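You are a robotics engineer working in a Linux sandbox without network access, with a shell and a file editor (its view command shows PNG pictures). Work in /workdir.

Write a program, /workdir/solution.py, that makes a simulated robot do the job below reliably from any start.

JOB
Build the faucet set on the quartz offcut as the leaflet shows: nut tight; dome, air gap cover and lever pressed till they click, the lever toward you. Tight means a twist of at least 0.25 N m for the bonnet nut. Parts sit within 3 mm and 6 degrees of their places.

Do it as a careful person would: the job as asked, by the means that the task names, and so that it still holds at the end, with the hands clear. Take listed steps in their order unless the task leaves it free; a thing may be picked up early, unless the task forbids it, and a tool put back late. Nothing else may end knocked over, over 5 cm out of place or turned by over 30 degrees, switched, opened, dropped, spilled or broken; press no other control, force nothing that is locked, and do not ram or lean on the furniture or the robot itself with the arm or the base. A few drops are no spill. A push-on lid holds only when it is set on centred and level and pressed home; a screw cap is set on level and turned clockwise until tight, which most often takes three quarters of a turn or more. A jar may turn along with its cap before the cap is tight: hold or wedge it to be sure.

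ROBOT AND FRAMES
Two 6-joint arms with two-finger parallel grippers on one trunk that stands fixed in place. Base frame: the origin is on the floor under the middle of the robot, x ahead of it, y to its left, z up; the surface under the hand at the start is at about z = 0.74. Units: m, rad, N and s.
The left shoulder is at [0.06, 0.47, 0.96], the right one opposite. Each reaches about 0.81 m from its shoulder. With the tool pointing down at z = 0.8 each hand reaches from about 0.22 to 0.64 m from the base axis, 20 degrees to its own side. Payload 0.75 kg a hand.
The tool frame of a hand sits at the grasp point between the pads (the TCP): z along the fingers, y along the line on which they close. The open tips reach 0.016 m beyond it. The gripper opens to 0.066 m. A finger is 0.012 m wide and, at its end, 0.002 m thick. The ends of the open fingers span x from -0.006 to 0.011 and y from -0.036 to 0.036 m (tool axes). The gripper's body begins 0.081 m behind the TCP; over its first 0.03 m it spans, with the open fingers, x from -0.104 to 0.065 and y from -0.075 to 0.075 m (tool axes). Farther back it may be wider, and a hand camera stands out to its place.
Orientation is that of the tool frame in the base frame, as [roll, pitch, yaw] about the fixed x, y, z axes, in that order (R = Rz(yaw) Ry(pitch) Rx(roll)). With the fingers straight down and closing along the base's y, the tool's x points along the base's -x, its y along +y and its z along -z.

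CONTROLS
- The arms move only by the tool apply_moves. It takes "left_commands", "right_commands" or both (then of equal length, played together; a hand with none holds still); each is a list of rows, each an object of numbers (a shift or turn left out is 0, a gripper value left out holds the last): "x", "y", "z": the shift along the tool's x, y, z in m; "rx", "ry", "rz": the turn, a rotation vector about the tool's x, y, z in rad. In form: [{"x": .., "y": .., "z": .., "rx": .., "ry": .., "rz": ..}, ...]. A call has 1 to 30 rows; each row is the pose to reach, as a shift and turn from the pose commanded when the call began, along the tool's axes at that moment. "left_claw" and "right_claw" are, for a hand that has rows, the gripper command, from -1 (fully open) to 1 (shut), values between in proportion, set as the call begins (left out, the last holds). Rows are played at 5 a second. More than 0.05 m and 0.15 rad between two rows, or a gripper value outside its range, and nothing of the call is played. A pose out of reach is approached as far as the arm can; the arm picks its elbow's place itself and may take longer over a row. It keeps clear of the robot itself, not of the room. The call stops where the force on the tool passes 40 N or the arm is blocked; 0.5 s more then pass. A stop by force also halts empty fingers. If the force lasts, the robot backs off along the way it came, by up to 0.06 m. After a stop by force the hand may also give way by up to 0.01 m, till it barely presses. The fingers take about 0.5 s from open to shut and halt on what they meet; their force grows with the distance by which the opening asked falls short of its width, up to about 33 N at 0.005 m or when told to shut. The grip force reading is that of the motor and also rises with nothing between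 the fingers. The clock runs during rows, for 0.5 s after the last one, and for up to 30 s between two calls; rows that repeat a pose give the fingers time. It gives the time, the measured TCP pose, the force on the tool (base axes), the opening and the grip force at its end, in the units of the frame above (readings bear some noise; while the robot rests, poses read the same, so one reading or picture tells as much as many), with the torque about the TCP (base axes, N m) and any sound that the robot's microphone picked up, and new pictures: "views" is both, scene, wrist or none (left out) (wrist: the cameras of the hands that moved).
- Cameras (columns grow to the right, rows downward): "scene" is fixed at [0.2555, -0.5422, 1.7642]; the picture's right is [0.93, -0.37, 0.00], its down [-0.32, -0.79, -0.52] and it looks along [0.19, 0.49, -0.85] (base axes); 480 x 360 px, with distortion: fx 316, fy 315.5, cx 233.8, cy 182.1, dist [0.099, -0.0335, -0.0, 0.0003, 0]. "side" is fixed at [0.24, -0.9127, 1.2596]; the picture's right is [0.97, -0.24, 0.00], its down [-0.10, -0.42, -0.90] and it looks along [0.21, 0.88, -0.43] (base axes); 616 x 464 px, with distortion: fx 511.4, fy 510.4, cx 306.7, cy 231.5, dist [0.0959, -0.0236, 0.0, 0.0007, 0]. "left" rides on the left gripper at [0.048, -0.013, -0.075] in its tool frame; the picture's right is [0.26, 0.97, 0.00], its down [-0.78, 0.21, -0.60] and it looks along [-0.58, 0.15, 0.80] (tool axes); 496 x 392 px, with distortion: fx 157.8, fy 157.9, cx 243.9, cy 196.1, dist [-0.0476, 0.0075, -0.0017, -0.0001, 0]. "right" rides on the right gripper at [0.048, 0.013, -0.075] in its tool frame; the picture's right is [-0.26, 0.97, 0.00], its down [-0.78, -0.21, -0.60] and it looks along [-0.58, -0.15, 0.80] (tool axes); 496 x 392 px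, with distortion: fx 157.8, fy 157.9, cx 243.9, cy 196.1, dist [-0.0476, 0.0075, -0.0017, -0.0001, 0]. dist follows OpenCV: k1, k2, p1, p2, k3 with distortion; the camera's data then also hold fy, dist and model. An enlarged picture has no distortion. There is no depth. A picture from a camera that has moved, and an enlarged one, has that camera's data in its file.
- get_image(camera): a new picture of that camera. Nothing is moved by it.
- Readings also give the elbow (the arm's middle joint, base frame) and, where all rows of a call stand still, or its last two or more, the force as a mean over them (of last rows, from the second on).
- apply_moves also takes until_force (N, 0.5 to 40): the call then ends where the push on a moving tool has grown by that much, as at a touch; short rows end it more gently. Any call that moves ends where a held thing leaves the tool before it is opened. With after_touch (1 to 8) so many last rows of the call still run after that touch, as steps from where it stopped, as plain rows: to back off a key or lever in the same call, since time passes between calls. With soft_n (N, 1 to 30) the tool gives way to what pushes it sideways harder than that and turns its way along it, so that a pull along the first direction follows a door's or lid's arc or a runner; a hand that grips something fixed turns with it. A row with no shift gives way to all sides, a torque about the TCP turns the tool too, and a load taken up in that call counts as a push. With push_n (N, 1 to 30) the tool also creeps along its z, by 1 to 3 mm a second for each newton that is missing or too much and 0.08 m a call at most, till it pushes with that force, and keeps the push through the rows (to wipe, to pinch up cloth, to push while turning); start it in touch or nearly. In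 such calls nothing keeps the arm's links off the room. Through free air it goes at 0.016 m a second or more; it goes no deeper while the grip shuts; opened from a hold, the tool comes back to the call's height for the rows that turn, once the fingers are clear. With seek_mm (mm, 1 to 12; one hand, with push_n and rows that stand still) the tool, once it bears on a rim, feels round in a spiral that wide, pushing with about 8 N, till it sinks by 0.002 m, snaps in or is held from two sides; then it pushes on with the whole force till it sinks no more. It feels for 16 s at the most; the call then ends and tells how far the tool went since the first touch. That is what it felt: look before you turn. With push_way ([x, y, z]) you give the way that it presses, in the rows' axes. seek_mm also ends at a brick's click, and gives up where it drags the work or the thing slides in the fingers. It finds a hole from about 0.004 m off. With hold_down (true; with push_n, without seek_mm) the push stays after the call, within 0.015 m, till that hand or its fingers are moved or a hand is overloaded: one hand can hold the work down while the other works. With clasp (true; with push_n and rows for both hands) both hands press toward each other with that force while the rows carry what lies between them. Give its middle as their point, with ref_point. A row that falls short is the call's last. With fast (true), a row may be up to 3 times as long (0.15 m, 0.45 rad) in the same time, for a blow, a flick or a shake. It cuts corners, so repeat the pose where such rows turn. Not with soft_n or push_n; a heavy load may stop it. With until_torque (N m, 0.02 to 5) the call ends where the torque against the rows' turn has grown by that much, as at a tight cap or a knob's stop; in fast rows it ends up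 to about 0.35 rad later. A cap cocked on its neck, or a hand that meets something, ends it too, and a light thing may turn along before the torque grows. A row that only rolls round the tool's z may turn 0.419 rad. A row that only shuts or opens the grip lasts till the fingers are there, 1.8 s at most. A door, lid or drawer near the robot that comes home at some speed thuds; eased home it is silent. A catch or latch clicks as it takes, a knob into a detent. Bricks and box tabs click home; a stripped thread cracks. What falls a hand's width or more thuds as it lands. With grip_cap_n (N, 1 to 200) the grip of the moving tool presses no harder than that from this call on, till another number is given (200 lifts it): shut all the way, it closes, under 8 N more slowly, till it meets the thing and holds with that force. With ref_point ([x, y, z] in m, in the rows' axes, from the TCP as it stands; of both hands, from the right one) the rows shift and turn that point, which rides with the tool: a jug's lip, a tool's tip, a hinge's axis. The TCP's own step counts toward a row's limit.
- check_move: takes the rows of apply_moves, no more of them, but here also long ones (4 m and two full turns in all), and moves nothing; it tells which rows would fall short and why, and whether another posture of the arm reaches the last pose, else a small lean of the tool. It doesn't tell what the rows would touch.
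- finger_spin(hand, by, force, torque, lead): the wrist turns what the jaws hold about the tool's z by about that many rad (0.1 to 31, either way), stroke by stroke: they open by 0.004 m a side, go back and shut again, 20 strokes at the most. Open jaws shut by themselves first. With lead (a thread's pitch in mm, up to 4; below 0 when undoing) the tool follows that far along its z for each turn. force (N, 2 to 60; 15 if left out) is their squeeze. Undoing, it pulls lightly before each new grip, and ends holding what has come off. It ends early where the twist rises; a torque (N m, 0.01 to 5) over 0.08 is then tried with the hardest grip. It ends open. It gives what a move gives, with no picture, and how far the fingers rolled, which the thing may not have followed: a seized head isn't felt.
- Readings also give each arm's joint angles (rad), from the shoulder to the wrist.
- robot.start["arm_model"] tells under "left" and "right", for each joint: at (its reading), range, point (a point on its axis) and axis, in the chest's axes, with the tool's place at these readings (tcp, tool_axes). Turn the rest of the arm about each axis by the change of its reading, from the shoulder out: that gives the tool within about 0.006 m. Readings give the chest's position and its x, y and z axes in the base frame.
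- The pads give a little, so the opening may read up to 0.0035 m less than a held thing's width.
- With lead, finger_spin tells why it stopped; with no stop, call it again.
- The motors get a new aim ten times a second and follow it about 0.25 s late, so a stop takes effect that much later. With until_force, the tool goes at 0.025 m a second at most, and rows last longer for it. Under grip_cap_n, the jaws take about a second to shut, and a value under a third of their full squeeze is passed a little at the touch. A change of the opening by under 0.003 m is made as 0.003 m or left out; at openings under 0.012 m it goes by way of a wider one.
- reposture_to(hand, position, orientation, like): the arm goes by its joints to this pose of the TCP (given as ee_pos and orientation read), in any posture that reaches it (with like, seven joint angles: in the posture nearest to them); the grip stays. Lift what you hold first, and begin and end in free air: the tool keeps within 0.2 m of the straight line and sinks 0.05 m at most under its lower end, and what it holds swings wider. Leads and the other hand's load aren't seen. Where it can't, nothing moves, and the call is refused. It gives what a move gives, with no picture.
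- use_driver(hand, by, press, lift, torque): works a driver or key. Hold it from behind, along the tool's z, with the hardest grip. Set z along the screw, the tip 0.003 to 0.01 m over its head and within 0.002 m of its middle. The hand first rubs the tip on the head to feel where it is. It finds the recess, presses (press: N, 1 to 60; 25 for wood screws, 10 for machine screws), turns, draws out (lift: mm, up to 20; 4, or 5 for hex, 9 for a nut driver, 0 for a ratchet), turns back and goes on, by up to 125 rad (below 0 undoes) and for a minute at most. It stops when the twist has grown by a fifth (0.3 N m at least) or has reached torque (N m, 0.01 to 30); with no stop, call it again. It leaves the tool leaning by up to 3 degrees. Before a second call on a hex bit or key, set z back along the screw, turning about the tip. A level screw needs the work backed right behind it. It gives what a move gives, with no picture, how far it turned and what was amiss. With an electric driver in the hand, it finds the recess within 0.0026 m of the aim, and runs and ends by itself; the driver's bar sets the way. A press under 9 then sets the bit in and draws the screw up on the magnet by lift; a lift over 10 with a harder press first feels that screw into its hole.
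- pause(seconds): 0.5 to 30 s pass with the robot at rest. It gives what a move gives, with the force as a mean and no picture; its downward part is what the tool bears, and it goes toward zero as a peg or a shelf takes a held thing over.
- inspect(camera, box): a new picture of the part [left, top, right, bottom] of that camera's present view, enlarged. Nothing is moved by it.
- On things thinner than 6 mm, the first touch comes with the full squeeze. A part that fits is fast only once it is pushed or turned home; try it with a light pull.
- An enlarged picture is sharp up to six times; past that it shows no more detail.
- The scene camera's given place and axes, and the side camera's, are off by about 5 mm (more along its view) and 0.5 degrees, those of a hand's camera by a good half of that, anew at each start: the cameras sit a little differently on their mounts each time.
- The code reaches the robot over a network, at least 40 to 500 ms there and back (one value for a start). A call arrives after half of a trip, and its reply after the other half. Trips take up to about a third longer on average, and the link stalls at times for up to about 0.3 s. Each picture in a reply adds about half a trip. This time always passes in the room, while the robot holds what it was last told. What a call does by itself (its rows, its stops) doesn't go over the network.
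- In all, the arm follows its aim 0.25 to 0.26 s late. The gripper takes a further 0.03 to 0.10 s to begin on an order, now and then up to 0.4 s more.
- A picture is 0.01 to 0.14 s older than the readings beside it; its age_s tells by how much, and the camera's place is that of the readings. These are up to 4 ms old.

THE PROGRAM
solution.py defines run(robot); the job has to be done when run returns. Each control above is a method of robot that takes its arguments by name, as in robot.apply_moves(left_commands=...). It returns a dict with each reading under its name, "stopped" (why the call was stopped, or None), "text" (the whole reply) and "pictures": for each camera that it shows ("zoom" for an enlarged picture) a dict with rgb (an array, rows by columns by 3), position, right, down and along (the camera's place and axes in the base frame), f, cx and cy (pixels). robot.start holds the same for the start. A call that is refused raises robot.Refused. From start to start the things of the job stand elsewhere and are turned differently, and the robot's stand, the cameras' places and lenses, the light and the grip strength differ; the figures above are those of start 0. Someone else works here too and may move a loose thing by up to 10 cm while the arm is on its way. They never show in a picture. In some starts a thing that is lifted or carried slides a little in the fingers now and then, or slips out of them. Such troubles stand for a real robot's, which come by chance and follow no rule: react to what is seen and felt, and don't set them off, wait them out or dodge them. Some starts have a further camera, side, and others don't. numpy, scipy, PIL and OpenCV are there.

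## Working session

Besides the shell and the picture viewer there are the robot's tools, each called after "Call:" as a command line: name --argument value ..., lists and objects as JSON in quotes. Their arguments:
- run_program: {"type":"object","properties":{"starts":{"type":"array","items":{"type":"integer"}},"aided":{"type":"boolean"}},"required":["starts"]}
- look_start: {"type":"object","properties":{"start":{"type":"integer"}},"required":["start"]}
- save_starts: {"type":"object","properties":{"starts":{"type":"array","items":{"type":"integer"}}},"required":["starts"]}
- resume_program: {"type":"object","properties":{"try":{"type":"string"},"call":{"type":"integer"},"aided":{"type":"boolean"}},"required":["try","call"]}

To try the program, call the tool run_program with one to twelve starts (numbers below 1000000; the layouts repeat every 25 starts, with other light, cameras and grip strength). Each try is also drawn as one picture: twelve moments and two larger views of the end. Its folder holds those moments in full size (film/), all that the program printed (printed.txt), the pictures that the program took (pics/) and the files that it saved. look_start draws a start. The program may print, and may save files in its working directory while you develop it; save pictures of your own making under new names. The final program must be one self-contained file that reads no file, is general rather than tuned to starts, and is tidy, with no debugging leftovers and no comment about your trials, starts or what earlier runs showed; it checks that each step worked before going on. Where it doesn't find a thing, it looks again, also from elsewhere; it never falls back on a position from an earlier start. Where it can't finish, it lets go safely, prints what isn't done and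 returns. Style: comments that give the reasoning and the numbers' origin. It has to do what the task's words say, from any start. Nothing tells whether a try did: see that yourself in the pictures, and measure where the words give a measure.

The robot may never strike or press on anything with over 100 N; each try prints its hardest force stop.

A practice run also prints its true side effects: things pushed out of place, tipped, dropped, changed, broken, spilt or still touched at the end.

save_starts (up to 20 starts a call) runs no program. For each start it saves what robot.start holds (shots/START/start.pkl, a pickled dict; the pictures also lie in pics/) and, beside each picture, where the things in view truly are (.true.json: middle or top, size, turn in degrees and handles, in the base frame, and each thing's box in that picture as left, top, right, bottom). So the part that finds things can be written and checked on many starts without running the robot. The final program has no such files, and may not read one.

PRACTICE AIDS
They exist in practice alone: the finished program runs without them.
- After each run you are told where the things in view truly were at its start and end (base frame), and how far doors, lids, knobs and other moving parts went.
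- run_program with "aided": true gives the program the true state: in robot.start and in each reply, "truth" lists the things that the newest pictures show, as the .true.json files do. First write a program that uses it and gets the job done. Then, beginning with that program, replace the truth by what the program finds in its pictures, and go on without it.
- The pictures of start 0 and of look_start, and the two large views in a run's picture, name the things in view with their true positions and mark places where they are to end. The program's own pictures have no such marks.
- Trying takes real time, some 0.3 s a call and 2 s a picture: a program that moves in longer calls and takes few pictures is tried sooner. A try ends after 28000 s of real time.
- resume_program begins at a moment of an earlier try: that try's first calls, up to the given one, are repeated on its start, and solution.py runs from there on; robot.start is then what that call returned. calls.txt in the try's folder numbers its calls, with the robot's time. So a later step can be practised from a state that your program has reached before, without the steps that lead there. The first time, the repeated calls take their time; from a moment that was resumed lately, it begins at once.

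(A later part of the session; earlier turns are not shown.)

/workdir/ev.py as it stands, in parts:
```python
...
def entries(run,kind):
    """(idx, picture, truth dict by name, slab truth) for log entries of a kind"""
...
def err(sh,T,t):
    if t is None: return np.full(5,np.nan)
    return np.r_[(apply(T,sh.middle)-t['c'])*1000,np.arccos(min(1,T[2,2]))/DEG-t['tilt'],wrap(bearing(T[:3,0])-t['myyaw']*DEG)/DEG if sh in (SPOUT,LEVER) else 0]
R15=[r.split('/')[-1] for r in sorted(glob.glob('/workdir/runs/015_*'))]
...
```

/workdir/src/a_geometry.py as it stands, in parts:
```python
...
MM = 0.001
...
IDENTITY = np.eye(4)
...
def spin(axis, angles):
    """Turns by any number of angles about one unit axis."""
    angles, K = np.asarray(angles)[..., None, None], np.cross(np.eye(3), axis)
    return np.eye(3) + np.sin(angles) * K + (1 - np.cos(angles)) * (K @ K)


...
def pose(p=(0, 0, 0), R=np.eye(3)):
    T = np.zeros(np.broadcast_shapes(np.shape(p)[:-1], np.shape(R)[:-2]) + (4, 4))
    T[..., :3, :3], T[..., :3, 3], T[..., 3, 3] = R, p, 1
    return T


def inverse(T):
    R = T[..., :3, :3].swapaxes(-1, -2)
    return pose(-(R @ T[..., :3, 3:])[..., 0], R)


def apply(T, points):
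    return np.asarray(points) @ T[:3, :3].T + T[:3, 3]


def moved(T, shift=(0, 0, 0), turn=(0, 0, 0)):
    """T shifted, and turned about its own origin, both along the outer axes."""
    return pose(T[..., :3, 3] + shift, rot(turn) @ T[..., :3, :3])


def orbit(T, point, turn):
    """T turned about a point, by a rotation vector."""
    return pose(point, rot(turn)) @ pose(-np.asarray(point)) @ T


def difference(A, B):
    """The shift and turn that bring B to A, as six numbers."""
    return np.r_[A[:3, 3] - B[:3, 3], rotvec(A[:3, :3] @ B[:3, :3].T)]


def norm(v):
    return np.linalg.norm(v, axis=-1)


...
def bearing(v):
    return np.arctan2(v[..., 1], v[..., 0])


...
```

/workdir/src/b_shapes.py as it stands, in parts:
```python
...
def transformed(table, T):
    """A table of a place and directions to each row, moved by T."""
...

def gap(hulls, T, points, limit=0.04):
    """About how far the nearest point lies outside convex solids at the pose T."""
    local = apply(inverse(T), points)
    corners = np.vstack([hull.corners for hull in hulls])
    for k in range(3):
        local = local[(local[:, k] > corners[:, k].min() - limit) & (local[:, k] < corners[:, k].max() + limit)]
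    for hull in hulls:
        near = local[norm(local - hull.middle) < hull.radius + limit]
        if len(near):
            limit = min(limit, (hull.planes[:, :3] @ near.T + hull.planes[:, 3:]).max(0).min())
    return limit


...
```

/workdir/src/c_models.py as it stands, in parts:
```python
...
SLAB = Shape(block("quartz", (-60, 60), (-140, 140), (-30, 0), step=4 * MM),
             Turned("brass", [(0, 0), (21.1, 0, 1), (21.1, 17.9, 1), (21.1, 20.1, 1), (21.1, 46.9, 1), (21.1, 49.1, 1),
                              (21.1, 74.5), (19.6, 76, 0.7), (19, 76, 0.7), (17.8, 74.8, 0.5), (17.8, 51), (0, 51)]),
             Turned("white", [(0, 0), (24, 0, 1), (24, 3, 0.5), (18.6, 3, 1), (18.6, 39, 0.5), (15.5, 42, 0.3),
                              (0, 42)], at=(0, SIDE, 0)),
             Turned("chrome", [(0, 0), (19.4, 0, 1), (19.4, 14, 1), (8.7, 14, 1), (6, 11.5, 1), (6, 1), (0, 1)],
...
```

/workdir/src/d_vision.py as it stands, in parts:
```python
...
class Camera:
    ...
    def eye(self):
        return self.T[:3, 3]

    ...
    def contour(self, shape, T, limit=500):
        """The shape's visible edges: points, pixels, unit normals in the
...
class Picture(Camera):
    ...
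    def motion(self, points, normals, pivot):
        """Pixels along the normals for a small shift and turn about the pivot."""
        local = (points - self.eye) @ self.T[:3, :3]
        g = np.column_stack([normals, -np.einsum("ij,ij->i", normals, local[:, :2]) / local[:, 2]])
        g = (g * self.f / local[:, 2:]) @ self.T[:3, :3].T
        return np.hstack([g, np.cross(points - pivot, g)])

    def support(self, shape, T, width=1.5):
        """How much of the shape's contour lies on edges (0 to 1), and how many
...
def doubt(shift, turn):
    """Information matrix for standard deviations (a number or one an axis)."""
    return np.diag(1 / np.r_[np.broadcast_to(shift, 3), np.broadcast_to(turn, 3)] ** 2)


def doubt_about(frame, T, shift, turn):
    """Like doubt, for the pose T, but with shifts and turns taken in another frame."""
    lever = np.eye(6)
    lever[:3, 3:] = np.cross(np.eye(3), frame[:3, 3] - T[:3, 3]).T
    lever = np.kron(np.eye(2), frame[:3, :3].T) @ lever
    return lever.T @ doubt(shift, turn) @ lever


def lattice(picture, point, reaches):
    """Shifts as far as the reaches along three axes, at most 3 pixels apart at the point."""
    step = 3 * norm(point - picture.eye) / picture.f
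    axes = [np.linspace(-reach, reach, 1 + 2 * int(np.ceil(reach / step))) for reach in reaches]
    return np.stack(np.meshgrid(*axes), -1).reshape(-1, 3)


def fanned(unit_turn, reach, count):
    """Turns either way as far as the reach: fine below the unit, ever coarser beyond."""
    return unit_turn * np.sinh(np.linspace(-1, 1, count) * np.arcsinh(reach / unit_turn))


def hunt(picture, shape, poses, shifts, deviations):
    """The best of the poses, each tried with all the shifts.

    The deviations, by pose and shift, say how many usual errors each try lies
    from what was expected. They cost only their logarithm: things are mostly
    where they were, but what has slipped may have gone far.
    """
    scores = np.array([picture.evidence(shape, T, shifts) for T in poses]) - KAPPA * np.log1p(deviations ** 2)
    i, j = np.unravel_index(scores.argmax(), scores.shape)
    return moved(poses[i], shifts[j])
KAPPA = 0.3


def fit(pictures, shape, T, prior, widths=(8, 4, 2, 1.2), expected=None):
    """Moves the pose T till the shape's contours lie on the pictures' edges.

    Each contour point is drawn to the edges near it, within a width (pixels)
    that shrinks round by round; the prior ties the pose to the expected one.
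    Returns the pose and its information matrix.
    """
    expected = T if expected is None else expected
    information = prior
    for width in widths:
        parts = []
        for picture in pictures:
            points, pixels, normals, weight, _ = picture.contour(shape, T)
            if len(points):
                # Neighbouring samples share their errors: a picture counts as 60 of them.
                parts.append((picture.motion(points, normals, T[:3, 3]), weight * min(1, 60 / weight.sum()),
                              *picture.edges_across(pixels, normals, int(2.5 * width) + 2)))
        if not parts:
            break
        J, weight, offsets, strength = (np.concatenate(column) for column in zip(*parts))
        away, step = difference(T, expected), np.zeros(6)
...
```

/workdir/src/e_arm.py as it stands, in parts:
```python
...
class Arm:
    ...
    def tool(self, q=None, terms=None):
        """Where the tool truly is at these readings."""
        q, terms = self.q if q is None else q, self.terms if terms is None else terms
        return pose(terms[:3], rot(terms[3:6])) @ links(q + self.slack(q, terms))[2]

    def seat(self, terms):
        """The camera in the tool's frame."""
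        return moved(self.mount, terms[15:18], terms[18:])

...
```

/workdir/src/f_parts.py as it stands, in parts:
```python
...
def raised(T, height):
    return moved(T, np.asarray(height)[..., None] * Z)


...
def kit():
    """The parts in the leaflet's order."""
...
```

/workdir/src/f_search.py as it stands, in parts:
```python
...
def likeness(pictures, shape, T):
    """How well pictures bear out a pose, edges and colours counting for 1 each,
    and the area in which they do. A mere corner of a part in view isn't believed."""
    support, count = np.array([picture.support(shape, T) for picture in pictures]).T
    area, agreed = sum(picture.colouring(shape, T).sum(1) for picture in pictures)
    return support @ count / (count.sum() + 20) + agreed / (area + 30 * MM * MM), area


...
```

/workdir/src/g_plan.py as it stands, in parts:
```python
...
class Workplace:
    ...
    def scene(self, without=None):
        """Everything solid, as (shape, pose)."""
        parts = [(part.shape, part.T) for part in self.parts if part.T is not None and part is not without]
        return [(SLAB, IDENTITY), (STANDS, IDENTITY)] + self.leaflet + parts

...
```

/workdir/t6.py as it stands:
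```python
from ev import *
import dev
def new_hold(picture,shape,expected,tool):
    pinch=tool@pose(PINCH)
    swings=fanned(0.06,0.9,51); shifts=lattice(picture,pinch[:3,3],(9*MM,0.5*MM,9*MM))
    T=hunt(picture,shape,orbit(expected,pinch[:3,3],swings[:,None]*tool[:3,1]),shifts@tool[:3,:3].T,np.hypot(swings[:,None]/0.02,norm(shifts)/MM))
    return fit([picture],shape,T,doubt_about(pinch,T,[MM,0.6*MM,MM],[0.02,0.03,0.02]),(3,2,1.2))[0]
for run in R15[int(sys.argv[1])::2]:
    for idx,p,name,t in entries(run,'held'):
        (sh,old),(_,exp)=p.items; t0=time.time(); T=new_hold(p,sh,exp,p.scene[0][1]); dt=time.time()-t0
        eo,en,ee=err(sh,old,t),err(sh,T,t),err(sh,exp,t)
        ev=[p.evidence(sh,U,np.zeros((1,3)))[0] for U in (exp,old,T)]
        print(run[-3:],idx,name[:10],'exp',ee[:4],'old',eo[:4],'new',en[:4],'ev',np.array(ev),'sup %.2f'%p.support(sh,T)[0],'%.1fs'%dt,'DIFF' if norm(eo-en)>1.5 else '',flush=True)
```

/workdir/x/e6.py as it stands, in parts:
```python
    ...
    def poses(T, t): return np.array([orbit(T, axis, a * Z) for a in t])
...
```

```bash
cd /workdir && python3 - <<'E'
s=open('src/d_vision.py').read()
a=s.index('def lattice('); b=s.index('def fit(pictures')
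s=s[:a]+s[b:]
s=s.rstrip()+'''


def fanned(unit_turn, reach, count):
    """Turns either way as far as the reach: fine below the unit, ever coarser beyond."""
    return unit_turn * np.sinh(np.linspace(-1, 1, count) * np.arcsinh(reach / unit_turn))


KAPPA = 0.5
def hunt(picture, shape, expected, prior, poses, reaches, axes=np.eye(3)):
    """The pose that a picture bears out best, and the evidence for it.

    Each of the poses is tried with all shifts up to the reaches along the
    axes, and the best few tries are fitted. Straying from the expected pose
    costs only its logarithm: things are mostly where they were, but what has
    slipped may have gone far.
    """
    def square(deviations):
        return np.sum(deviations @ prior * deviations, -1)

    points, _, normals, *_ = picture.contour(shape, expected)
    if not len(points):
        return expected, 0.0
    # From one shift to the next the contour moves by 2 pixels.
    rates = norm((picture.motion(points, normals, 0)[:, :3] @ axes).T) / np.sqrt(len(points))
    steps = [np.linspace(-reach, reach, 1 + 2 * int(np.ceil(reach * rate / 2))) for reach, rate in zip(reaches, rates)]
    shifts = np.stack(np.meshgrid(*steps), -1).reshape(-1, 3) @ axes.T
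    deviations = np.array([difference(T, expected) for T in poses])[:, None] + np.pad(shifts, ((0, 0), (0, 3)))
    scores = np.array([picture.evidence(shape, T, shifts) for T in poses]) - KAPPA * np.log1p(square(deviations))
    fits = []
    for _ in range(4):
        i, j = np.unravel_index(scores.argmax(), scores.shape)
        scores[square(deviations - deviations[i, j]) < 3 ** 2] = -np.inf
        T = fit([picture], shape, moved(poses[i], shifts[j]), prior, (3, 2, 1.2))[0]
        evidence = picture.evidence(shape, T, np.zeros((1, 3)))[0]
        fits.append((evidence - KAPPA * np.log1p(square(difference(T, expected))), T, evidence))
    return max(fits, key=lambda f: f[0])[1:]
'''
open('src/d_vision.py','w').write(s)
s=open('t6.py').read()
a=s.index('    swings='); b=s.index('for run in')
s=s[:a]+'''    prior=doubt_about(pinch,expected,[1.5*MM,0.8*MM,1.5*MM],[0.02,0.03,0.02])
    return hunt(picture,shape,expected,prior,orbit(expected,pinch[:3,3],fanned(0.06,0.9,41)[:,None]*tool[:3,1]),(10*MM,3*MM,10*MM),tool[:3,:3])[0]
'''+s[b:]
s=s.replace("'DIFF' if norm(eo-en)>1.5 else ''","'DIFF' if norm(eo-en)>2.5 else '','BAD' if norm(en[:3])>5 or abs(en[3])>3 else ''")
open('t6.py','w').write(s)
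E
export OMP_NUM_THREADS=1; (timeout 550 python t6.py 0 > v/o1.txt 2>&1 & timeout 550 python t6.py 1 > v/o2.txt 2>&1; wait); cat v/o1.txt v/o2.txt | wc -l; cat v/o1.txt v/o2.txt | grep -E "DIFF|BAD|Error|error" | grep -v "^131 4" | sed 's/  */ /g; s/\[ /[/g' | cut -c1-200
```

```text
166
125 59 cartridge exp [0.7 0.3 0.5 0.2] old [1. 0.6 0.9 4.1] new [0.9 0.5 0.4 0.5] ev [8.2 8.3 9. ] sup 0.38 1.2s DIFF 
125 162 lever exp [4.4 2. -2.3 0.9] old [2.7 -0.4 -0.8 1.1] new [4.3 1.7 -2.5 2.6] ev [7. 10.8 10.6] sup 0.37 0.5s DIFF BAD
128 67 spout exp [4.5 -0.9 -4.2 1.2] old [-1.3 2.1 0.8 0.3] new [6.7 -1.5 -4.4 2.7] ev [3.8 5.6 5.1] sup 0.44 0.3s DIFF BAD
128 68 spout exp [0.9 0.5 -0.2 -0.2] old [1.4 1.7 -0.1 -0.4] new [-0.1 -0.7 0.6 -1.4] ev [4.3 4.2 4.6] sup 0.46 0.3s DIFF 
128 73 spout exp [-8.9 -0.5 -0.5 -0.8] old [-0.7 -3.1 0.1 1. ] new [-1. -1.7 0.9 -0.9] ev [0.9 4.2 5.2] sup 0.49 0.4s DIFF 
128 74 spout exp [2.3 -3.3 1.4 -6. ] old [3.1 -0.2 -1.4 -5.1] new [2. -2.3 0.2 -1.6] ev [2.3 4.4 6. ] sup 0.52 0.3s DIFF 
128 76 spout exp [2.9 -0. -1.3 -8.1] old [3.4 -0.3 -1.4 -7.8] new [1.8 -1.8 0.2 -1.5] ev [3.7 3.6 6.3] sup 0.54 0.3s DIFF 
128 78 spout exp [3.3 -0.2 -0.5 -5.7] old [2.9 -1.2 0.5 -4.6] new [2.8 -1.2 0.6 -4.6] ev [4.4 5.3 6. ] sup 0.53 0.3s BAD
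128 80 spout exp [2.6 -2.6 0.3 -3.9] old [2.4 -0.8 -0. -3.7] new [2.4 -1.2 0.1 -3.7] ev [4.7 5.8 5.9] sup 0.49 0.3s BAD
128 84 spout exp [2.4 -11.1 0.5 -1.1] old [2. -0.7 -0. -1. ] new [2.6 -9.6 3.8 -0.5] ev [2.4 7.4 5.9] sup 0.38 0.3s DIFF BAD
131 36 base ring exp [-3.1 167.6 23.4 0.8] old [-3.1 168.8 23.7 2.4] new [-3.1 168.8 23.7 2.4] ev [9.3 17. 17.2] sup 0.42 1.2s BAD
131 37 base ring exp [74.2 -218.2 137.8 0.2] old [74.6 -218.5 137.6 0.7] new [74.6 -218.4 137.6 0.7] ev [7.4 7.3 7.3] sup 0.39 0.5s BAD
131 39 base ring exp [76.8 -217.1 116.8 0.6] old [76.7 -217. 116.8 0.6] new [76.5 -216.9 116.9 0.5] ev [7.9 8.6 8.7] sup 0.46 0.5s BAD
131 57 base ring exp [-93.1 -246.9 8.3 15.1] old [-92.2 -246.1 8.8 16. ] new [-92.1 -246. 8.8 16. ] ev [5.5 14.1 13.9] sup 0.42 1.3s BAD
131 58 base ring exp [78.3 -216.5 137.9 0.3] old [78.6 -216.4 137.6 0.7] new [78.7 -216.4 137.6 0.7] ev [8.2 8.4 8.3] sup 0.42 0.6s BAD
131 60 base ring exp [76. -213.8 116.8 0.3] old [76.1 -213.7 116.7 0.3] new [75.9 -213.8 116.8 0.2] ev [8.8 8.8 8.8] sup 0.50 0.5s BAD
134 68 spout exp [-1.2 -1.4 -1.4 1.1] old [-0.6 -0.7 -2. 0.6] new [-1.7 -4.7 -1.6 0.4] ev [2.9 12.5 12.6] sup 0.51 0.5s DIFF BAD
134 88 upper bear exp [0.6 0.4 0.2 -0.3] old [7.8 -11.1 4.3 1.3] new [0.9 0.1 0.3 -0.6] ev [3.9 2.2 5. ] sup 0.48 0.5s DIFF 
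134 90 upper bear exp [9.6 -16.3 4.5 -0.2] old [9.4 -15.5 4.2 0.1] new [9.5 -15.3 4.2 0.1] ev [2.9 4.3 5.3] sup 0.56 1.3s BAD
134 91 upper bear exp [13.5 -10.5 4.9 -0.6] old [18.2 -13.4 3.3 0.5] new [15.1 -11.2 3.4 0.5] ev [-1. 3.5 3.5] sup 0.52 0.4s DIFF BAD
134 93 upper bear exp [16.1 -8.4 4. -0.2] old [19.5 -11.3 4.1 -0.1] new [7. -1.9 -0.3 0.6] ev [3. 2.7 5.3] sup 0.51 0.5s DIFF BAD
134 95 upper bear exp [11.8 -9.2 4. -0.6] old [12.8 -10. 4. -0.4] new [0.4 -0.6 -1.9 2.9] ev [3.7 3.5 6.3] sup 0.41 1.3s DIFF 
134 96 upper bear exp [13.7 -10. 3.2 1. ] old [19.2 -12.5 3.3 0.3] new [17.7 -11.1 3.1 1. ] ev [5.9 6.9 6.6] sup 0.63 1.2s BAD
134 97 upper bear exp [18.7 -12.4 3.4 0.4] old [18.6 -12.7 2.9 1.2] new [15.6 -13.5 3.3 2.4] ev [2.5 2.8 7.1] sup 0.50 1.3s DIFF BAD
134 98 upper bear exp [19.2 -12.8 1.6 1.4] old [19.7 -13.7 1.3 1.5] new [18.9 -14. -12.7 11.1] ev [2.8 3.9 5.4] sup 0.26 1.2s DIFF BAD
134 99 upper bear exp [19.5 -13.7 1. 2. ] old [12.5 -11.7 1.8 3.8] new [21.4 -14.6 -6.9 5.4] ev [1.7 6.5 2.8] sup 0.41 1.2s DIFF BAD
134 100 upper bear exp [12.6 -12.1 2.2 3.9] old [12.4 -12. 1.7 2.3] new [9.6 -11.8 2.4 3.8] ev [5.6 2.9 5.3] sup 0.50 1.2s DIFF BAD
138 94 lower bear exp [1.6 1.1 0.3 -5.7] old [2.8 2.1 -2.6 -3.5] new [1.4 1. 0.2 -0. ] ev [1.8 6.1 8.8] sup 0.54 0.6s DIFF 
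138 96 lower bear exp [2.7 1.6 -3. -8.4] old [5.7 7.1 -9.1 50.6] new [1.2 0.4 -0.1 -0.7] ev [1.2 4.5 9.3] sup 0.54 0.5s DIFF 
138 98 lower bear exp [5.1 7.5 -9.1 56. ] old [5.4 8.2 -10. 56.7] new [1. 1.2 -3.8 56.8] ev [2.7 7.5 8.8] sup 0.31 1.6s DIFF BAD
138 99 lower bear exp [5.2 7.9 -10.3 60.3] old [5.4 8.4 -10. 57.6] new [-0.7 0.4 -4.1 62.1] ev [4.1 6.9 11. ] sup 0.33 1.9s DIFF BAD
138 100 lower bear exp [4.8 7.5 -10.2 58.4] old [2.9 4. -3.7 1.3] new [-0.7 -0.4 -4.5 62.1] ev [6.3 11.8 10.6] sup 0.34 1.9s DIFF BAD
138 103 lower bear exp [0.8 1.5 -0.3 -1.5] old [6. 8.5 -4.8 0.5] new [0.6 1.3 -0.1 -0. ] ev [6.4 4. 7.9] sup 0.53 0.6s DIFF 
138 105 lower bear exp [1.1 1.5 -0.5 -1.5] old [6.8 8.8 -5.3 0.9] new [0.9 1.3 -0.4 -0.1] ev [6.5 3.9 7.9] sup 0.54 0.6s DIFF 
138 113 spout exp [4.8 -1.3 -1.8 0.6] old [3.8 -0.6 -3.1 0.6] new [3.3 1.8 2.8 1.7] ev [1.8 2.2 4.1] sup 0.30 0.4s DIFF 
138 114 spout exp [-2.5 -5. -3.5 1.8] old [-0.7 -0.3 0.9 -1.3] new [-0.7 -2.9 0.6 -1.2] ev [2. 4.5 4.2] sup 0.46 0.4s DIFF 
144 110 soap pump exp [1.2 3.4 -4.4 -0.2] old [3. 1.4 -4. 0.9] new [2.9 1.2 -4.2 0.7] ev [3.2 8.1 8. ] sup 0.38 0.5s BAD
144 113 soap pump exp [5. -1.7 -1.2 0.2] old [5.1 -1.7 -0.9 1. ] new [5.1 -1.7 -0.9 0.9] ev [5.4 5.4 5.9] sup 0.36 0.3s BAD
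135 59 lower bear exp [1.4 -0.7 0.3 -6.8] old [12. -9.7 -3.8 -3.7] new [-0.2 0.7 0.2 -3.5] ev [2.4 3. 6.5] sup 0.43 0.4s DIFF BAD
135 61 lower bear exp [10.7 -9. -4. 2.5] old [17.7 -13. -7.1 -0.8] new [7.8 -2.9 -3.4 2. ] ev [0.9 5.3 4. ] sup 0.36 0.7s DIFF BAD
135 62 lower bear exp [21.3 -7.5 -6.8 -0.4] old [1.4 0.1 0.5 0.1] new [20.2 -6.9 -7.3 2.6] ev [4.2 13.7 6. ] sup 0.30 0.6s DIFF BAD
141 72 spout exp [-1.6 -0.7 -1.5 -0.8] old [0.1 -1.9 -1.7 0.1] new [5. -3.7 -2.5 0.2] ev [3.4 10.4 11. ] sup 0.63 0.3s DIFF BAD
141 101 spout exp [-0.4 -2.3 6. 5.7] old [0.7 -2.1 6.8 7.4] new [0.8 -1.9 6.3 6.8] ev [5. 8.4 8.5] sup 0.51 0.3s BAD
141 102 spout exp [-0.5 -2.7 6.3 -6.1] old [0.4 -0.4 4.8 -3.2] new [0.4 -0.6 5.4 -3.1] ev [5. 10.3 10.5] sup 0.47 0.4s BAD
141 104 spout exp [0.4 1.2 4. -4.3] old [0.4 0.6 2.8 -3.8] new [0.8 1.2 -0. -1.2] ev [9.8 10.7 12.3] sup 0.48 0.5s DIFF 
```

```bash
cd /workdir && python3 - <<'E'
def sub(f,a,b,n=1):
    s=open(f).read(); assert s.count(a)>=1,(f,a); open(f,'w').write(s.replace(a,b) if n==0 else s.replace(a,b,n))
sub('src/b_shapes.py','''def gap(hulls,''','''class Assembly:
    """The slab's shape with parts mounted on it, to be fitted as one. The parts
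    lend only their round cores, which look the same however they are turned."""

    def __init__(self, slab, parts):
        self.members = [(slab, IDENTITY)] + parts
        self.edges = np.vstack([slab.edges] + [transformed(shape.edges[norm(shape.edges[:, :2]) < 0.03], T) for shape, T in parts])

    def hit(self, T, origin, rays):
        return np.min([shape.hit(T @ U, origin, rays) for shape, U in self.members], 0)


def gap(hulls,''')
E
cat > t7.py <<'E'
from ev import *
rng=np.random.default_rng(0)
def new_sight(picture,shape,T0,spread):
    middle=apply(T0,shape.middle)
    prior=doubt_about(pose(middle),T0,[spread,spread,1.5*MM],[0.03,0.03,0.06])
    return hunt(picture,shape,T0,prior,orbit(T0,middle,fanned(0.05,0.15,9)[:,None]*Z),(3*spread,3*spread,1.5*MM))
for run in R15[int(sys.argv[1])::2]:
    prev=-5
    for idx,p,name,t in entries(run,'sight'):
        (sh,old),(_,exp)=p.items; t0=time.time(); spread=2*MM if idx==prev+1 else 4*MM; prev=idx; T,e=new_sight(p,sh,exp,spread); dt=time.time()-t0
        eo,en=err(sh,old,t),err(sh,T,t)
        W,ew=new_sight(p,sh,moved(exp,0.03*spin(Z,rng.uniform(0,7))[0]),spread)
        print(run[-3:],idx,name[:10].replace(' ','_'),'ev %.1f sup %.2f like %.2f'%(e,p.support(sh,T)[0],likeness([p],sh,T)[0]),'wrong %.1f %.2f %.2f'%(ew,p.support(sh,W)[0],likeness([p],sh,W)[0]),'old',eo,'new',en,'%.1fs'%dt,'DIFF' if norm(eo-en)>2.5 else '','BAD' if norm(en[:3])>4.5 or abs(en[3])>4 else '',flush=True)
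E
export OMP_NUM_THREADS=1; (timeout 550 python t7.py 0 > v/o1.txt 2>&1 & timeout 550 python t7.py 1 > v/o2.txt 2>&1; wait); cat v/o1.txt v/o2.txt > v/o.txt; grep -E "DIFF|BAD|Error|error" v/o.txt | sed 's/  */ /g; s/\[ /[/g' | cut -c1-200; python3 - <<'E'
import numpy as np
L=[l.split() for l in open('/workdir/v/o.txt') if 'BAD' not in l]
A=np.array([[float(l[k]) for k in (4,6,8,10,11,12)] for l in L]); np.set_printoptions(precision=2,suppress=True)
print(np.percentile(A,[0,2,10,50,90,98,100],axis=0))
for l,a in zip(L,A):
    if a[2]<0.85 or a[5]>0.8: print(*l[:13])
E
```

```text
125 161 lever ev 9.1 sup 0.40 like 1.21 wrong 5.8 0.25 1.07 old [3.8 1.6 -4. 3.9 -3.5] new [2. -0.8 -1.2 1.6 -0.1] 0.2s DIFF 
125 170 lever ev 13.8 sup 0.52 like 1.30 wrong 6.8 0.32 1.14 old [0.5 -0.6 -1. 6.4 1. ] new [1.6 -2.6 -3. 3.2 3.6] 0.2s DIFF 
128 65 spout ev 5.9 sup 0.39 like 1.05 wrong 6.4 0.41 1.10 old [5.1 -0.5 -4. 0.2 0.4] new [6. 2.1 -3.3 -0.1 -1.7] 0.1s DIFF BAD
128 66 spout ev 6.4 sup 0.49 like 1.15 wrong 4.8 0.32 0.56 old [5.6 0.5 -4.1 2.2 -0.5] new [6.6 0.1 -4.4 2.2 -0.5] 0.2s BAD
128 71 spout ev 13.3 sup 0.62 like 1.39 wrong 2.3 0.20 0.55 old [-5. -1.5 -2.2 0.2 4.2] new [0.1 -2.1 -0.6 -0.8 0.2] 0.4s DIFF 
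128 72 spout ev 13.6 sup 0.60 like 1.39 wrong 1.4 0.13 0.22 old [-6.2 -0.7 -1.8 -0.1 5.5] new [0.4 -1.9 -0.3 -1.1 0.4] 0.3s DIFF 
131 34 base_ring ev 22.2 sup 0.63 like 1.26 wrong 0.2 0.02 0.09 old [0.4 170.1 -5.8 0.4 0. ] new [0.4 170.1 -5.8 0.4 0. ] 0.6s BAD
131 35 base_ring ev 22.5 sup 0.57 like 1.20 wrong 1.7 0.07 0.15 old [0.5 170.2 -5.6 0.4 0. ] new [0.5 170.2 -5.6 0.4 0. ] 0.2s BAD
131 47 base_ring ev 25.8 sup 0.55 like 1.19 wrong 1.1 0.03 0.09 old [-95.9 -259.1 -19.2 15.2 0. ] new [-95.9 -259.2 -19.2 15.2 0. ] 0.5s BAD
131 48 base_ring ev 25.9 sup 0.51 like 1.16 wrong 2.6 0.09 0.17 old [-96.3 -258.6 -18.6 14.6 0. ] new [-96.3 -258.6 -18.6 14.6 0. ] 0.2s BAD
131 51 base_ring ev 23.3 sup 0.53 like 1.17 wrong 1.7 0.04 0.11 old [-92.6 -244. -18.1 15.2 0. ] new [-92.6 -244. -18.1 15.1 0. ] 0.5s BAD
131 52 base_ring ev 25.2 sup 0.50 like 1.15 wrong 1.2 0.04 0.24 old [-92.6 -243.9 -18.1 15. 0. ] new [-92.6 -243.9 -18.2 15. 0. ] 0.3s BAD
131 55 base_ring ev 23.6 sup 0.56 like 1.20 wrong 1.0 0.04 0.11 old [-91.8 -245. -19.1 15.8 0. ] new [-91.8 -245. -19.1 15.8 0. ] 0.4s BAD
131 56 base_ring ev 24.3 sup 0.48 like 1.11 wrong 7.0 0.19 0.44 old [-91.7 -245.1 -18.7 15.8 0. ] new [-91.7 -245.1 -18.7 15.8 0. ] 0.2s BAD
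131 75 lower_bear ev 8.6 sup 0.49 like 1.27 wrong 0.8 0.05 0.64 old [4.7 -1.4 9.1 14.8 0. ] new [1. -0.1 0.3 1.4 0. ] 0.4s DIFF 
131 76 lower_bear ev 5.2 sup 0.28 like 0.56 wrong 1.1 0.14 0.65 old [6.1 -0.7 8.7 16.8 0. ] new [5.6 -0.8 9.7 17. 0. ] 0.2s BAD
131 77 lower_bear ev 3.2 sup 0.32 like 1.06 wrong 3.4 0.10 0.67 old [6.3 1.3 9.3 19.3 0. ] new [0.3 -0.1 9.7 14.9 0. ] 0.2s DIFF BAD
131 78 lower_bear ev 1.9 sup 0.30 like 0.97 wrong 0.8 0.09 0.54 old [9.7 2. 6. 26.1 0. ] new [2. 0.2 5.5 18.2 0. ] 0.1s DIFF BAD
131 79 lower_bear ev 6.3 sup 0.57 like 1.29 wrong 0.5 0.09 0.63 old [5. -1.5 7.2 15. 0. ] new [0.3 -0.5 1. 6.6 0. ] 0.1s DIFF BAD
131 80 lower_bear ev 3.3 sup 0.40 like 0.75 wrong 0.3 0.03 0.42 old [4.2 -1.2 6.5 15.1 0. ] new [-0.1 -1.4 4. 17.4 0. ] 0.1s DIFF BAD
131 81 lower_bear ev 3.4 sup 0.32 like 0.82 wrong 1.3 0.09 0.68 old [3.8 1.4 -0.7 15.2 0. ] new [1.5 -4. 3.2 14.8 0. ] 0.2s DIFF BAD
131 82 lower_bear ev 1.4 sup 0.23 like 0.74 wrong 1.0 0.10 0.69 old [2.5 0.2 0.3 12. 0. ] new [2.2 0.2 0.4 13.6 0. ] 0.1s BAD
131 83 lower_bear ev 2.1 sup 0.52 like 1.09 wrong 0.4 0.60 0.19 old [3.4 2. -2.1 10.8 0. ] new [3.4 1.9 -1.9 12.7 0. ] 0.1s BAD
131 84 lower_bear ev 1.1 sup 0.29 like 0.72 wrong 0.5 0.11 0.70 old [0.1 0.9 4.4 6.3 0. ] new [4.1 1.6 1.9 11.4 0. ] 0.1s DIFF BAD
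131 85 lower_bear ev 0.0 sup 0.00 like 0.00 wrong 0.5 0.05 0.65 old [3.4 2. 1.9 10.8 0. ] new [3.4 2. 1.9 10.8 0. ] 0.0s BAD
138 76 lower_bear ev 5.0 sup 0.36 like 0.88 wrong 1.4 0.08 0.65 old [2.3 -1.6 -1.4 5.1 0. ] new [0.8 -1.5 5.9 6.4 0. ] 0.3s DIFF BAD
138 77 lower_bear ev 12.6 sup 0.46 like 1.11 wrong -0.2 0.04 0.60 old [0.2 -1. -0.1 6.5 0. ] new [0.3 -1. 0.2 0.8 0. ] 0.2s DIFF 
138 112 spout ev 4.9 sup 0.47 like 1.12 wrong 1.3 0.16 0.20 old [3.6 -1.6 -3. 0.2 1.4] new [6.3 1.1 -0.5 1.6 0.1] 0.1s DIFF BAD
138 117 spout ev 11.5 sup 0.54 like 1.11 wrong 10.2 0.45 0.77 old [1. -2.8 -1.1 -1.2 0.9] new [-3.2 -3.3 -2.5 -0.3 4. ] 0.2s DIFF BAD
144 109 soap_pump ev 7.7 sup 0.36 like 1.23 wrong 1.6 0.12 0.13 old [2.4 0.5 -4.6 -0.6 0. ] new [2.5 0.4 -5. -0.7 0. ] 0.2s BAD
144 117 soap_pump ev 3.4 sup 0.23 like 1.02 wrong 2.7 0.19 0.97 old [-4.3 -1.3 -1.8 7.3 0. ] new [-1. -0.3 -1.6 2.5 0. ] 0.2s DIFF 
144 123 soap_pump ev 3.5 sup 0.30 like 1.13 wrong 1.9 0.11 0.66 old [0. -8.1 0.9 4.8 0. ] new [0.1 2. -3. 3.6 0. ] 0.2s DIFF 
144 126 soap_pump ev 3.5 sup 0.28 like 1.08 wrong 2.6 0.20 0.97 old [-0.4 -7.6 -0.6 5.1 0. ] new [-0.1 2.1 -3.2 3. 0. ] 0.2s DIFF 
144 135 soap_pump ev 3.9 sup 0.29 like 1.13 wrong 1.0 0.10 0.31 old [3.2 -4.4 -8.9 1.1 0. ] new [-0.2 2.1 -3.4 3.8 0. ] 0.2s DIFF 
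126 88 nut ev 17.3 sup 0.62 like 1.37 wrong 3.0 0.12 0.32 old [-0.2 3.4 7. 1.6 0. ] new [-11.4 -11.3 -0.2 0.7 0. ] 0.3s DIFF BAD
126 89 nut ev 1.9 sup 0.08 like 0.56 wrong 1.6 0.08 0.10 old [5. -7.4 13.8 3.8 0. ] new [-4.5 -1.2 4.1 1.1 0. ] 0.2s DIFF BAD
126 90 nut ev 3.2 sup 0.11 like 0.35 wrong 2.0 0.09 0.28 old [1.9 -3.3 4. 1.7 0. ] new [0.6 -2.7 4.9 2. 0. ] 0.2s BAD
126 91 nut ev 6.1 sup 0.18 like 0.61 wrong 1.1 0.05 0.18 old [-3.6 -2.7 8.4 1.8 0. ] new [-6.4 -3.6 8.7 7.8 0. ] 0.2s DIFF BAD
126 92 nut ev 2.0 sup 0.11 like 0.41 wrong 1.2 0.07 0.07 old [-3.2 0.8 3.4 7. 0. ] new [-3.4 0.9 3.6 2.3 0. ] 0.2s DIFF BAD
126 93 nut ev 2.1 sup 0.07 like 0.35 wrong 1.5 0.11 0.10 old [-1.6 -2.9 6.8 4.1 0. ] new [-1.5 -2.4 6.4 3.3 0. ] 0.2s BAD
126 94 nut ev 3.7 sup 0.17 like 0.70 wrong 0.8 0.06 0.16 old [-3.4 0.1 1.9 6.3 0. ] new [-0.1 -5.7 0.7 2.1 0. ] 0.2s DIFF BAD
135 68 lower_bear ev 13.8 sup 0.46 like 1.26 wrong 0.9 0.04 0.15 old [1. -1.2 -0.3 0.5 0. ] new [3.6 -1.6 -6.3 6.1 0. ] 0.7s DIFF BAD
135 77 lower_bear ev 0.3 sup 0.55 like 0.41 wrong 1.8 0.09 0.67 old [0.9 1. 0.6 3.2 0. ] new [1.2 1.5 3.5 0.9 0. ] 0.8s DIFF 
135 80 lower_bear ev -0.1 sup 0.07 like 0.05 wrong 2.5 0.17 0.78 old [-0.1 0.5 -0.2 2.5 0. ] new [1.6 1.5 1.2 3.6 0. ] 0.1s DIFF 
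141 88 spout ev 7.6 sup 0.38 like 0.99 wrong 2.9 0.24 0.68 old [5.7 9.1 0.9 0.4 -6.6] new [2.6 -0.1 -3.4 1.3 0.7] 0.2s DIFF 
141 91 spout ev 8.1 sup 0.38 like 1.06 wrong 2.3 0.20 0.48 old [3.2 8.6 -0.7 -1. -5.5] new [1.8 0.4 -3.8 2.3 0.6] 0.2s DIFF 
141 94 spout ev 7.9 sup 0.37 like 1.05 wrong 2.5 0.14 0.41 old [4. 8. -2.7 0.1 -5.2] new [1.8 0.3 -3.8 2.5 0.7] 0.1s DIFF 
141 97 spout ev 2.5 sup 0.20 like 0.52 wrong 2.0 0.11 0.34 old [4.8 12.7 -3.1 6.3 -4.5] new [3.1 18.4 4.1 3.8 -11.7] 0.1s DIFF BAD
141 98 spout ev 5.1 sup 0.47 like 0.96 wrong 1.1 0.07 0.35 old [5.9 16.8 -4.4 -1.4 -6. ] new [1.3 3.9 -4.3 0.6 -1.2] 0.1s DIFF BAD
141 99 spout ev 3.6 sup 0.48 like 1.17 wrong 2.0 0.13 0.50 old [-1.1 6.6 2.5 16. 0.1] new [-1.1 0.2 1.6 5.7 1.2] 0.1s DIFF BAD
141 100 spout ev 2.9 sup 0.27 like 1.05 wrong 1.3 0.19 0.62 old [-1.3 -0.9 5.9 4.7 1.8] new [-2.2 3.4 8. 10.4 -1.9] 0.1s DIFF BAD
[[-0.1   0.    0.   -0.3   0.    0.  ]
 [ 0.    0.    0.05 -0.05  0.01  0.09]
 [ 4.35  0.26  0.95  0.3   0.02  0.11]
 [13.7   0.55  1.33  1.6   0.08  0.33]
 [30.21  0.7   1.47  3.17  0.2   0.86]
 [33.8   0.73  1.53  8.1   0.48  1.05]
 [35.7   0.76  1.59 13.6   0.58  1.33]]
125 161 lever ev 9.1 sup 0.40 like 1.21 wrong 5.8 0.25 1.07
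125 169 lever ev 11.1 sup 0.51 like 1.28 wrong 4.5 0.24 1.03
125 170 lever ev 13.8 sup 0.52 like 1.30 wrong 6.8 0.32 1.14
128 97 spout ev 6.3 sup 0.25 like 0.93 wrong 2.8 0.14 0.87
134 72 spout ev 9.0 sup 0.56 like 1.36 wrong 9.5 0.48 0.96
144 56 spout ev 13.2 sup 0.51 like 1.28 wrong 1.7 0.16 0.84
144 62 spout ev 12.6 sup 0.62 like 1.36 wrong 13.6 0.58 1.33
144 63 spout ev 13.2 sup 0.61 like 1.36 wrong 2.3 0.21 1.00
144 117 soap_pump ev 3.4 sup 0.23 like 1.02 wrong 2.7 0.19 0.97
144 126 soap_pump ev 3.5 sup 0.28 like 1.08 wrong 2.6 0.20 0.97
144 129 soap_pump ev 3.3 sup 0.28 like 1.11 wrong 1.0 0.12 0.98
144 132 soap_pump ev 4.2 sup 0.27 like 1.06 wrong 1.9 0.16 0.98
135 77 lower_bear ev 0.3 sup 0.55 like 0.41 wrong 1.8 0.09 0.67
135 78 lower_bear ev 0.0 sup 0.00 like 0.00 wrong 1.8 0.18 0.74
135 79 lower_bear ev 0.0 sup 0.00 like 0.05 wrong 0.7 0.05 0.67
135 80 lower_bear ev -0.1 sup 0.07 like 0.05 wrong 2.5 0.17 0.78
135 81 lower_bear ev 0.1 sup 0.00 like 0.04 wrong 0.3 0.09 0.59
135 82 lower_bear ev 0.0 sup 0.00 like 0.05 wrong 0.0 0.00 0.00
141 70 spout ev 10.8 sup 0.56 like 1.28 wrong 9.2 0.49 0.86
141 84 spout ev 9.3 sup 0.44 like 1.07 wrong 2.8 0.16 0.85
141 85 spout ev 7.0 sup 0.45 like 1.02 wrong 2.6 0.10 0.86
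```

```bash
cd /workdir && python3 - <<'E'
s=open('src/d_vision.py').read()
a=s.index('    fits = []\n    for _ in range(4):')
s=s[:a]+'''    fits = [fit([picture], shape, expected, prior, (10, 6, 4, 2, 1.2))[0]]
    for _ in range(4):
        i, j = np.unravel_index(scores.argmax(), scores.shape)
        scores[square(deviations - deviations[i, j]) < 3 ** 2] = -np.inf
        fits.append(fit([picture], shape, moved(poses[i], shifts[j]), prior, (3, 2, 1.2))[0])
    evidence = np.array([picture.evidence(shape, T, np.zeros((1, 3)))[0] for T in fits])
    best = np.argmax(evidence - KAPPA * np.log1p(square(np.array([difference(T, expected) for T in fits]))))
    return fits[best], evidence[best]
'''
open('src/d_vision.py','w').write(s)
E
cat > t8.py <<'E'
from ev import *
P={p.name:p for p in kit()}
for run in R15[int(sys.argv[1])::2]:
    M={i:(p,n,t) for i,p,n,t in entries(run,'mounted')}
    for idx,p,name,t in entries(run,'seat'):
        (_,old),(sh,Tp)=p.items; t0=time.time(); hand,others=p.scene[:1],p.scene[1:-1]
        A=Assembly(SLAB,others); p.scene=hand+[(sh,Tp)]
        prior=doubt([MM,MM,0.7*MM],[0.003,0.003,0.004])
        S,e=hunt(p,A,IDENTITY,prior,pose(R=spin(Z,fanned(0.02,0.15,9))),(20*MM,20*MM,0))
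        out=[run[-3:],idx,name[:10].replace(' ','_'),'ev %.1f'%e,'old',difference(old,IDENTITY)*1000,'new',difference(S,IDENTITY)*1000,'%.1fs'%(time.time()-t0),'JUMP' if norm(S[:3,3])>3*MM else '']
        if idx+1 in M:
            part=P[name]; t=M[idx+1][2]; Told=M[idx+1][0].items[0][1]
            p.scene=hand+[(A,S)]
            home=S@pose(np.r_[part.seat[:2,3],Tp[2,3]],spin(Z,bearing(Tp[:3,0])))
            span=(part.entry+5*MM-part.seat[2,3])/2; mid=part.seat[2,3]+span-2*MM
            poses=raised(home,mid-Tp[2,3])@pose(R=spin(Z,fanned(0.1,0.7,25) if part.facing else np.zeros(1)))
            T,em=hunt(p,sh,home,doubt([0.7*MM,0.7*MM,2*MM],[0.02,0.02,0.06]),poses,(0,0,span))
            en,eo=err(sh,inverse(S)@T,t),err(sh,inverse(old)@Told,t); T=inverse(S)@T
            out+=['\n   M',run[-3:],idx,name[:10].replace(' ','_'),'ev %.1f like %.2f'%(em,likeness([p],sh,S@T)[0]),'z %.1f'%(T[2,3]*1000),'old',eo,'new',en]
        print(*out,flush=True)
E
export OMP_NUM_THREADS=1; (timeout 550 python t8.py 0 > v/o1.txt 2>&1 & timeout 550 python t8.py 1 > v/o2.txt 2>&1; wait); cat v/o1.txt v/o2.txt | sed 's/  */ /g; s/\[ /[/g' > v/o.txt; grep -E "JUMP|Error|error" v/o.txt  | cut -c1-160; grep "^ M" v/o.txt | grep -v " nut" | cut -c3-130; python3 - <<'E'
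import numpy as np,re
A=np.array([[float(l.split()[4])]+[float(x) for k in (0,1) for x in re.findall(r'\[(.*?)\]',l)[k].split()] for l in open('/workdir/v/o.txt') if l[0]=='1']); np.set_printoptions(precision=1,suppress=True,linewidth=200)
print(np.percentile(np.abs(A),[0,5,50,90,97],axis=0))
E
```

```text
134 92 upper_bear ev 7.8 old [1.6 -5.2 -0.3 3.1 5.5 -11.3] new [8.5 -10.8 -1.2 -1.2 1.3 -15.4] 0.2s JUMP
134 94 upper_bear ev 6.0 old [4.9 -1.3 -1.6 7. 34.1 -8.3] new [12.2 -2.6 -1.5 3.5 11.5 31.7] 0.2s JUMP
138 107 lower_bear ev 21.2 old [-5.8 -6.6 -0.5 -0.9 -1. -1.1] new [-5.6 -6.3 -0.6 -1.1 -0.9 1. ] 0.3s JUMP 
144 79 upper_bear ev 12.3 old [-0.2 0.2 -0.5 -1.6 4.2 -3. ] new [2.8 -2. -1.6 -1.4 -2.3 -28.2] 0.3s JUMP
126 84 nut ev 11.7 old [-8.9 -0.1 -4.5 0.3 2.1 -5.3] new [-11.5 -7. -0.7 -0.1 -4.4 -52.2] 0.2s JUMP 
126 86 nut ev 9.3 old [-8.1 0.9 -2.3 3.4 4.9 -5.3] new [-12. -11.5 -0.2 -0.1 2.7 -141.5] 0.2s JUMP 
 125 61 cartridge ev 11.4 like 1.27 z 51.4 old [0.1 -0.1 0.7 0.7 0. ] new [0.4 0. 0.4 0.3 0. ]
 125 156 dome ev 4.7 like 1.39 z 89.6 old [1.4 1.4 -1.4 2.4 0. ] new [1.3 1.1 -1.8 2.2 0. ]
 125 167 lever ev 11.3 like 1.31 z 107.0 old [0.9 -0. 0.6 3.8 1.1] new [0.7 0.5 -1.7 2.3 0.2]
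 125 171 lever ev 11.1 like 1.28 z 106.1 old [1.7 -4.1 -2.2 2.1 2.2] new [0.7 -2.6 -2.8 2.4 1.6]
 128 41 base_ring ev 6.6 like 0.78 z -0.1 old [0.5 0.1 0.4 1.4 0. ] new [0.5 0. 0.3 1.1 0. ]
 128 52 lower_bear ev 4.1 like 1.38 z 10.0 old [2.7 -3.9 5.3 0.2 0. ] new [0.4 -0.5 0.5 0.7 0. ]
 128 61 lower_bear ev 4.4 like 1.37 z 11.0 old [-0.3 -0.1 0.7 1. 0. ] new [-0.2 -0.3 1.5 0.9 0. ]
 128 89 spout ev 7.5 like 1.10 z 13.1 old [1. 0.9 -0.2 1.2 -0.5] new [1.1 0.9 -0.2 1.1 -0.5]
 128 92 spout ev 6.0 like 0.97 z 12.4 old [1.4 -0.3 0.8 1. -0.1] new [1.4 -0.5 1. 1. 0. ]
 128 95 spout ev 6.3 like 0.96 z 12.1 old [1.5 -0.4 0.5 1.1 -0.1] new [1.5 -0.4 0.4 1.1 -0.2]
 128 98 spout ev 6.3 like 0.98 z 12.8 old [1.3 0.2 1.4 0.4 -0.1] new [1.2 -0.3 1.3 0.6 0.1]
 128 101 spout ev 6.5 like 0.97 z 12.4 old [1.5 0. 0.9 0.9 -0.3] new [1.5 -0. 1. 0.8 -0.2]
 128 104 spout ev 5.6 like 0.94 z 12.5 old [1.4 -0.4 0.6 1.1 -0. ] new [1.5 -1. -0.8 0.9 0.2]
 128 107 spout ev 6.4 like 0.97 z 12.3 old [1.7 0.2 1. 1. -0.4] new [1.6 0. 0.8 1.1 -0.4]
 131 62 base_ring ev 1.6 like 0.54 z -1.3 old [77.9 -212.3 41.7 2.1 0. ] new [75.9 -214.3 47.1 1. 0. ]
 131 73 lower_bear ev 2.9 like 0.75 z 15.7 old [1.6 -0.6 11.9 0.6 0. ] new [1.5 -0.5 12.2 0.4 0. ]
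 134 41 base_ring ev 7.9 like 0.77 z -0.3 old [0. 0.2 -0.2 0.5 0. ] new [-0.2 0. 0.1 0.7 0. ]
 134 58 lower_bear ev 5.2 like 1.38 z 9.8 old [0.7 -0.2 -0.1 2. 0. ] new [0.7 -0.3 0.3 1.3 0. ]
 134 79 spout ev 6.1 like 0.99 z 11.0 old [2.8 -0.5 -1.7 1. 1.4] new [2.6 -0.4 -1.5 1. 1.4]
 138 63 base_ring ev 6.5 like 0.81 z -0.7 old [0.8 -0.8 -0.5 0.7 0. ] new [0.7 -0.6 -0.3 0.8 0. ]
 138 74 lower_bear ev 4.8 like 1.40 z 9.6 old [3.3 -4. 7.2 7.5 0. ] new [0.1 -0.5 0.1 0.9 0. ]
 138 87 lower_bear ev 4.8 like 1.36 z 10.7 old [0.8 1.1 4.3 2.9 0. ] new [-0.1 -0.3 1.2 0.7 0. ]
 138 107 lower_bear ev 5.3 like 1.34 z 10.3 old [-0.3 0.4 0.4 1. 0. ] new [-0.5 -0.1 0.8 0.4 0. ]
 138 124 spout ev 5.2 like 1.07 z 12.4 old [2.6 2.1 -5.4 1.2 -1. ] new [2.1 1.3 -3.6 0.2 -0.6]
 138 135 upper_bear ev 7.4 like 1.39 z 62.6 old [0.1 0.4 0.2 -0.1 0. ] new [0.1 0.6 0.1 0. 0. ]
 144 41 base_ring ev 6.5 like 0.83 z -0.8 old [-0.3 -0.6 -0.1 0.9 0. ] new [-0.1 -0.8 -0.4 0.7 0. ]
 144 52 lower_bear ev 5.1 like 1.05 z 10.2 old [0.4 0.3 0.6 0.5 0. ] new [0.1 0.4 0.7 0.5 0. ]
 144 69 spout ev 7.2 like 1.08 z 12.0 old [3. 2.9 -4. 0.7 -0.8] new [1.9 0.7 0.2 -0.8 -0. ]
 144 80 upper_bear ev 6.9 like 1.32 z 63.1 old [0.3 -0.3 0. 0.3 0. ] new [-0.5 -0.2 0.6 -0.1 0. ]
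 144 97 air_gap_co ev 8.1 like 1.30 z 1.4 old [0.2 0.4 -1.6 0.3 0. ] new [0.3 0. -2.1 0.5 0. ]
 144 101 air_gap_co ev 7.6 like 1.30 z 0.3 old [0.4 -0.1 -2. 0.6 0. ] new [0.4 -0. -2.2 0.4 0. ]
 144 115 soap_pump ev 3.7 like 1.05 z -34.6 old [-2.3 0.3 -3.3 2.8 0. ] new [-8.3 0.2 -3.6 2.6 0. ]
 144 118 soap_pump ev 4.4 like 1.20 z -33.8 old [2.2 1.4 -3.4 2.7 0. ] new [1.9 1. -3.3 1.8 0. ]
 144 121 soap_pump ev 5.0 like 1.16 z -31.7 old [2. 0.4 -1.2 1.2 0. ] new [2. 0.5 -1.7 0.6 0. ]
 144 124 soap_pump ev 4.9 like 1.15 z -31.7 old [1.7 0.3 -0.9 1.4 0. ] new [1.9 0.5 -1.7 0.7 0. ]
 144 127 soap_pump ev 4.3 like 1.15 z -31.3 old [1.7 0.3 -1.2 1.2 0. ] new [1.6 0.1 -1.4 1. 0. ]
 144 130 soap_pump ev 4.7 like 1.16 z -31.7 old [2.3 0.6 -1.8 1.1 0. ] new [2. 0.4 -1.8 1. 0. ]
 144 133 soap_pump ev 4.8 like 1.16 z -32.0 old [2.4 1.4 -3.7 2.7 0. ] new [2.2 0.5 -2. 0.7 0. ]
 126 41 cartridge ev 13.6 like 1.39 z 52.4 old [0. 0.1 1.4 0.1 0. ] new [-0. 0.2 1.4 0.2 0. ]
 135 41 base_ring ev 7.2 like 0.86 z -0.7 old [0.7 -0.6 -0.6 0.4 0. ] new [0.6 -0.4 -0.3 0.6 0. ]
 135 52 lower_bear ev 4.1 like 1.38 z 11.0 old [1.6 -2.1 2.3 2.6 0. ] new [0.3 0.5 1.5 0.8 0. ]
 135 75 lower_bear ev 0.3 like 0.64 z 6.4 old [1.4 1.4 14.8 0.4 0. ] new [0.6 0.3 6.9 0.8 0. ]
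 141 41 base_ring ev 7.2 like 0.74 z 0.3 old [0.8 0.4 0.4 1.1 0. ] new [0.5 0.2 0.7 0.9 0. ]
 141 60 lower_bear ev 4.5 like 1.40 z 9.0 old [1.1 -0.2 -0.7 2.2 0. ] new [1. -0.1 -0.5 1.7 0. ]
 141 82 spout ev 7.0 like 1.20 z 13.6 old [0.1 -2.2 -3.3 0.9 -0.3] new [0.1 -1.9 -3.4 0.8 -0.3]
 141 86 spout ev 6.1 like 1.07 z 11.0 old [5.5 9.9 3.3 1.1 -4.6] new [2.2 1.1 -1.6 -0.4 0.4]
 141 89 spout ev 4.9 like 1.00 z 11.3 old [6.1 10.3 2.6 1.7 -4.7] new [3. 10.3 -0.5 -0.8 -6.2]
 141 92 spout ev 5.0 like 1.01 z 11.6 old [6.6 11.3 1.7 2. -5.1] new [3.2 11. -2. -1. -6.6]
 141 95 spout ev 6.2 like 1.10 z 11.5 old [5.9 10.7 4.2 4.2 -5.3] new [1.9 0.2 -0.2 -0.8 0.9]
[[ 3.3  0.   0.   0.   0.   0.   0.   0.   0.   0.   0.   0.   0. ]
 [ 7.2  0.   0.   0.   0.2  0.3  0.1  0.   0.1  0.1  0.1  0.2  0.2]
 [15.1  0.2  0.3  0.4  2.5  2.1  1.1  0.2  0.3  0.4  1.5  1.5  1.8]
 [25.3  0.6  0.8  1.1  7.1  4.5  3.9  0.8  0.7  0.8  4.1  3.7  5.3]
 [27.6  1.5  1.4  1.3  8.7  5.9  6.1  1.8  2.2  1.   4.8  5.4  9.3]]
```

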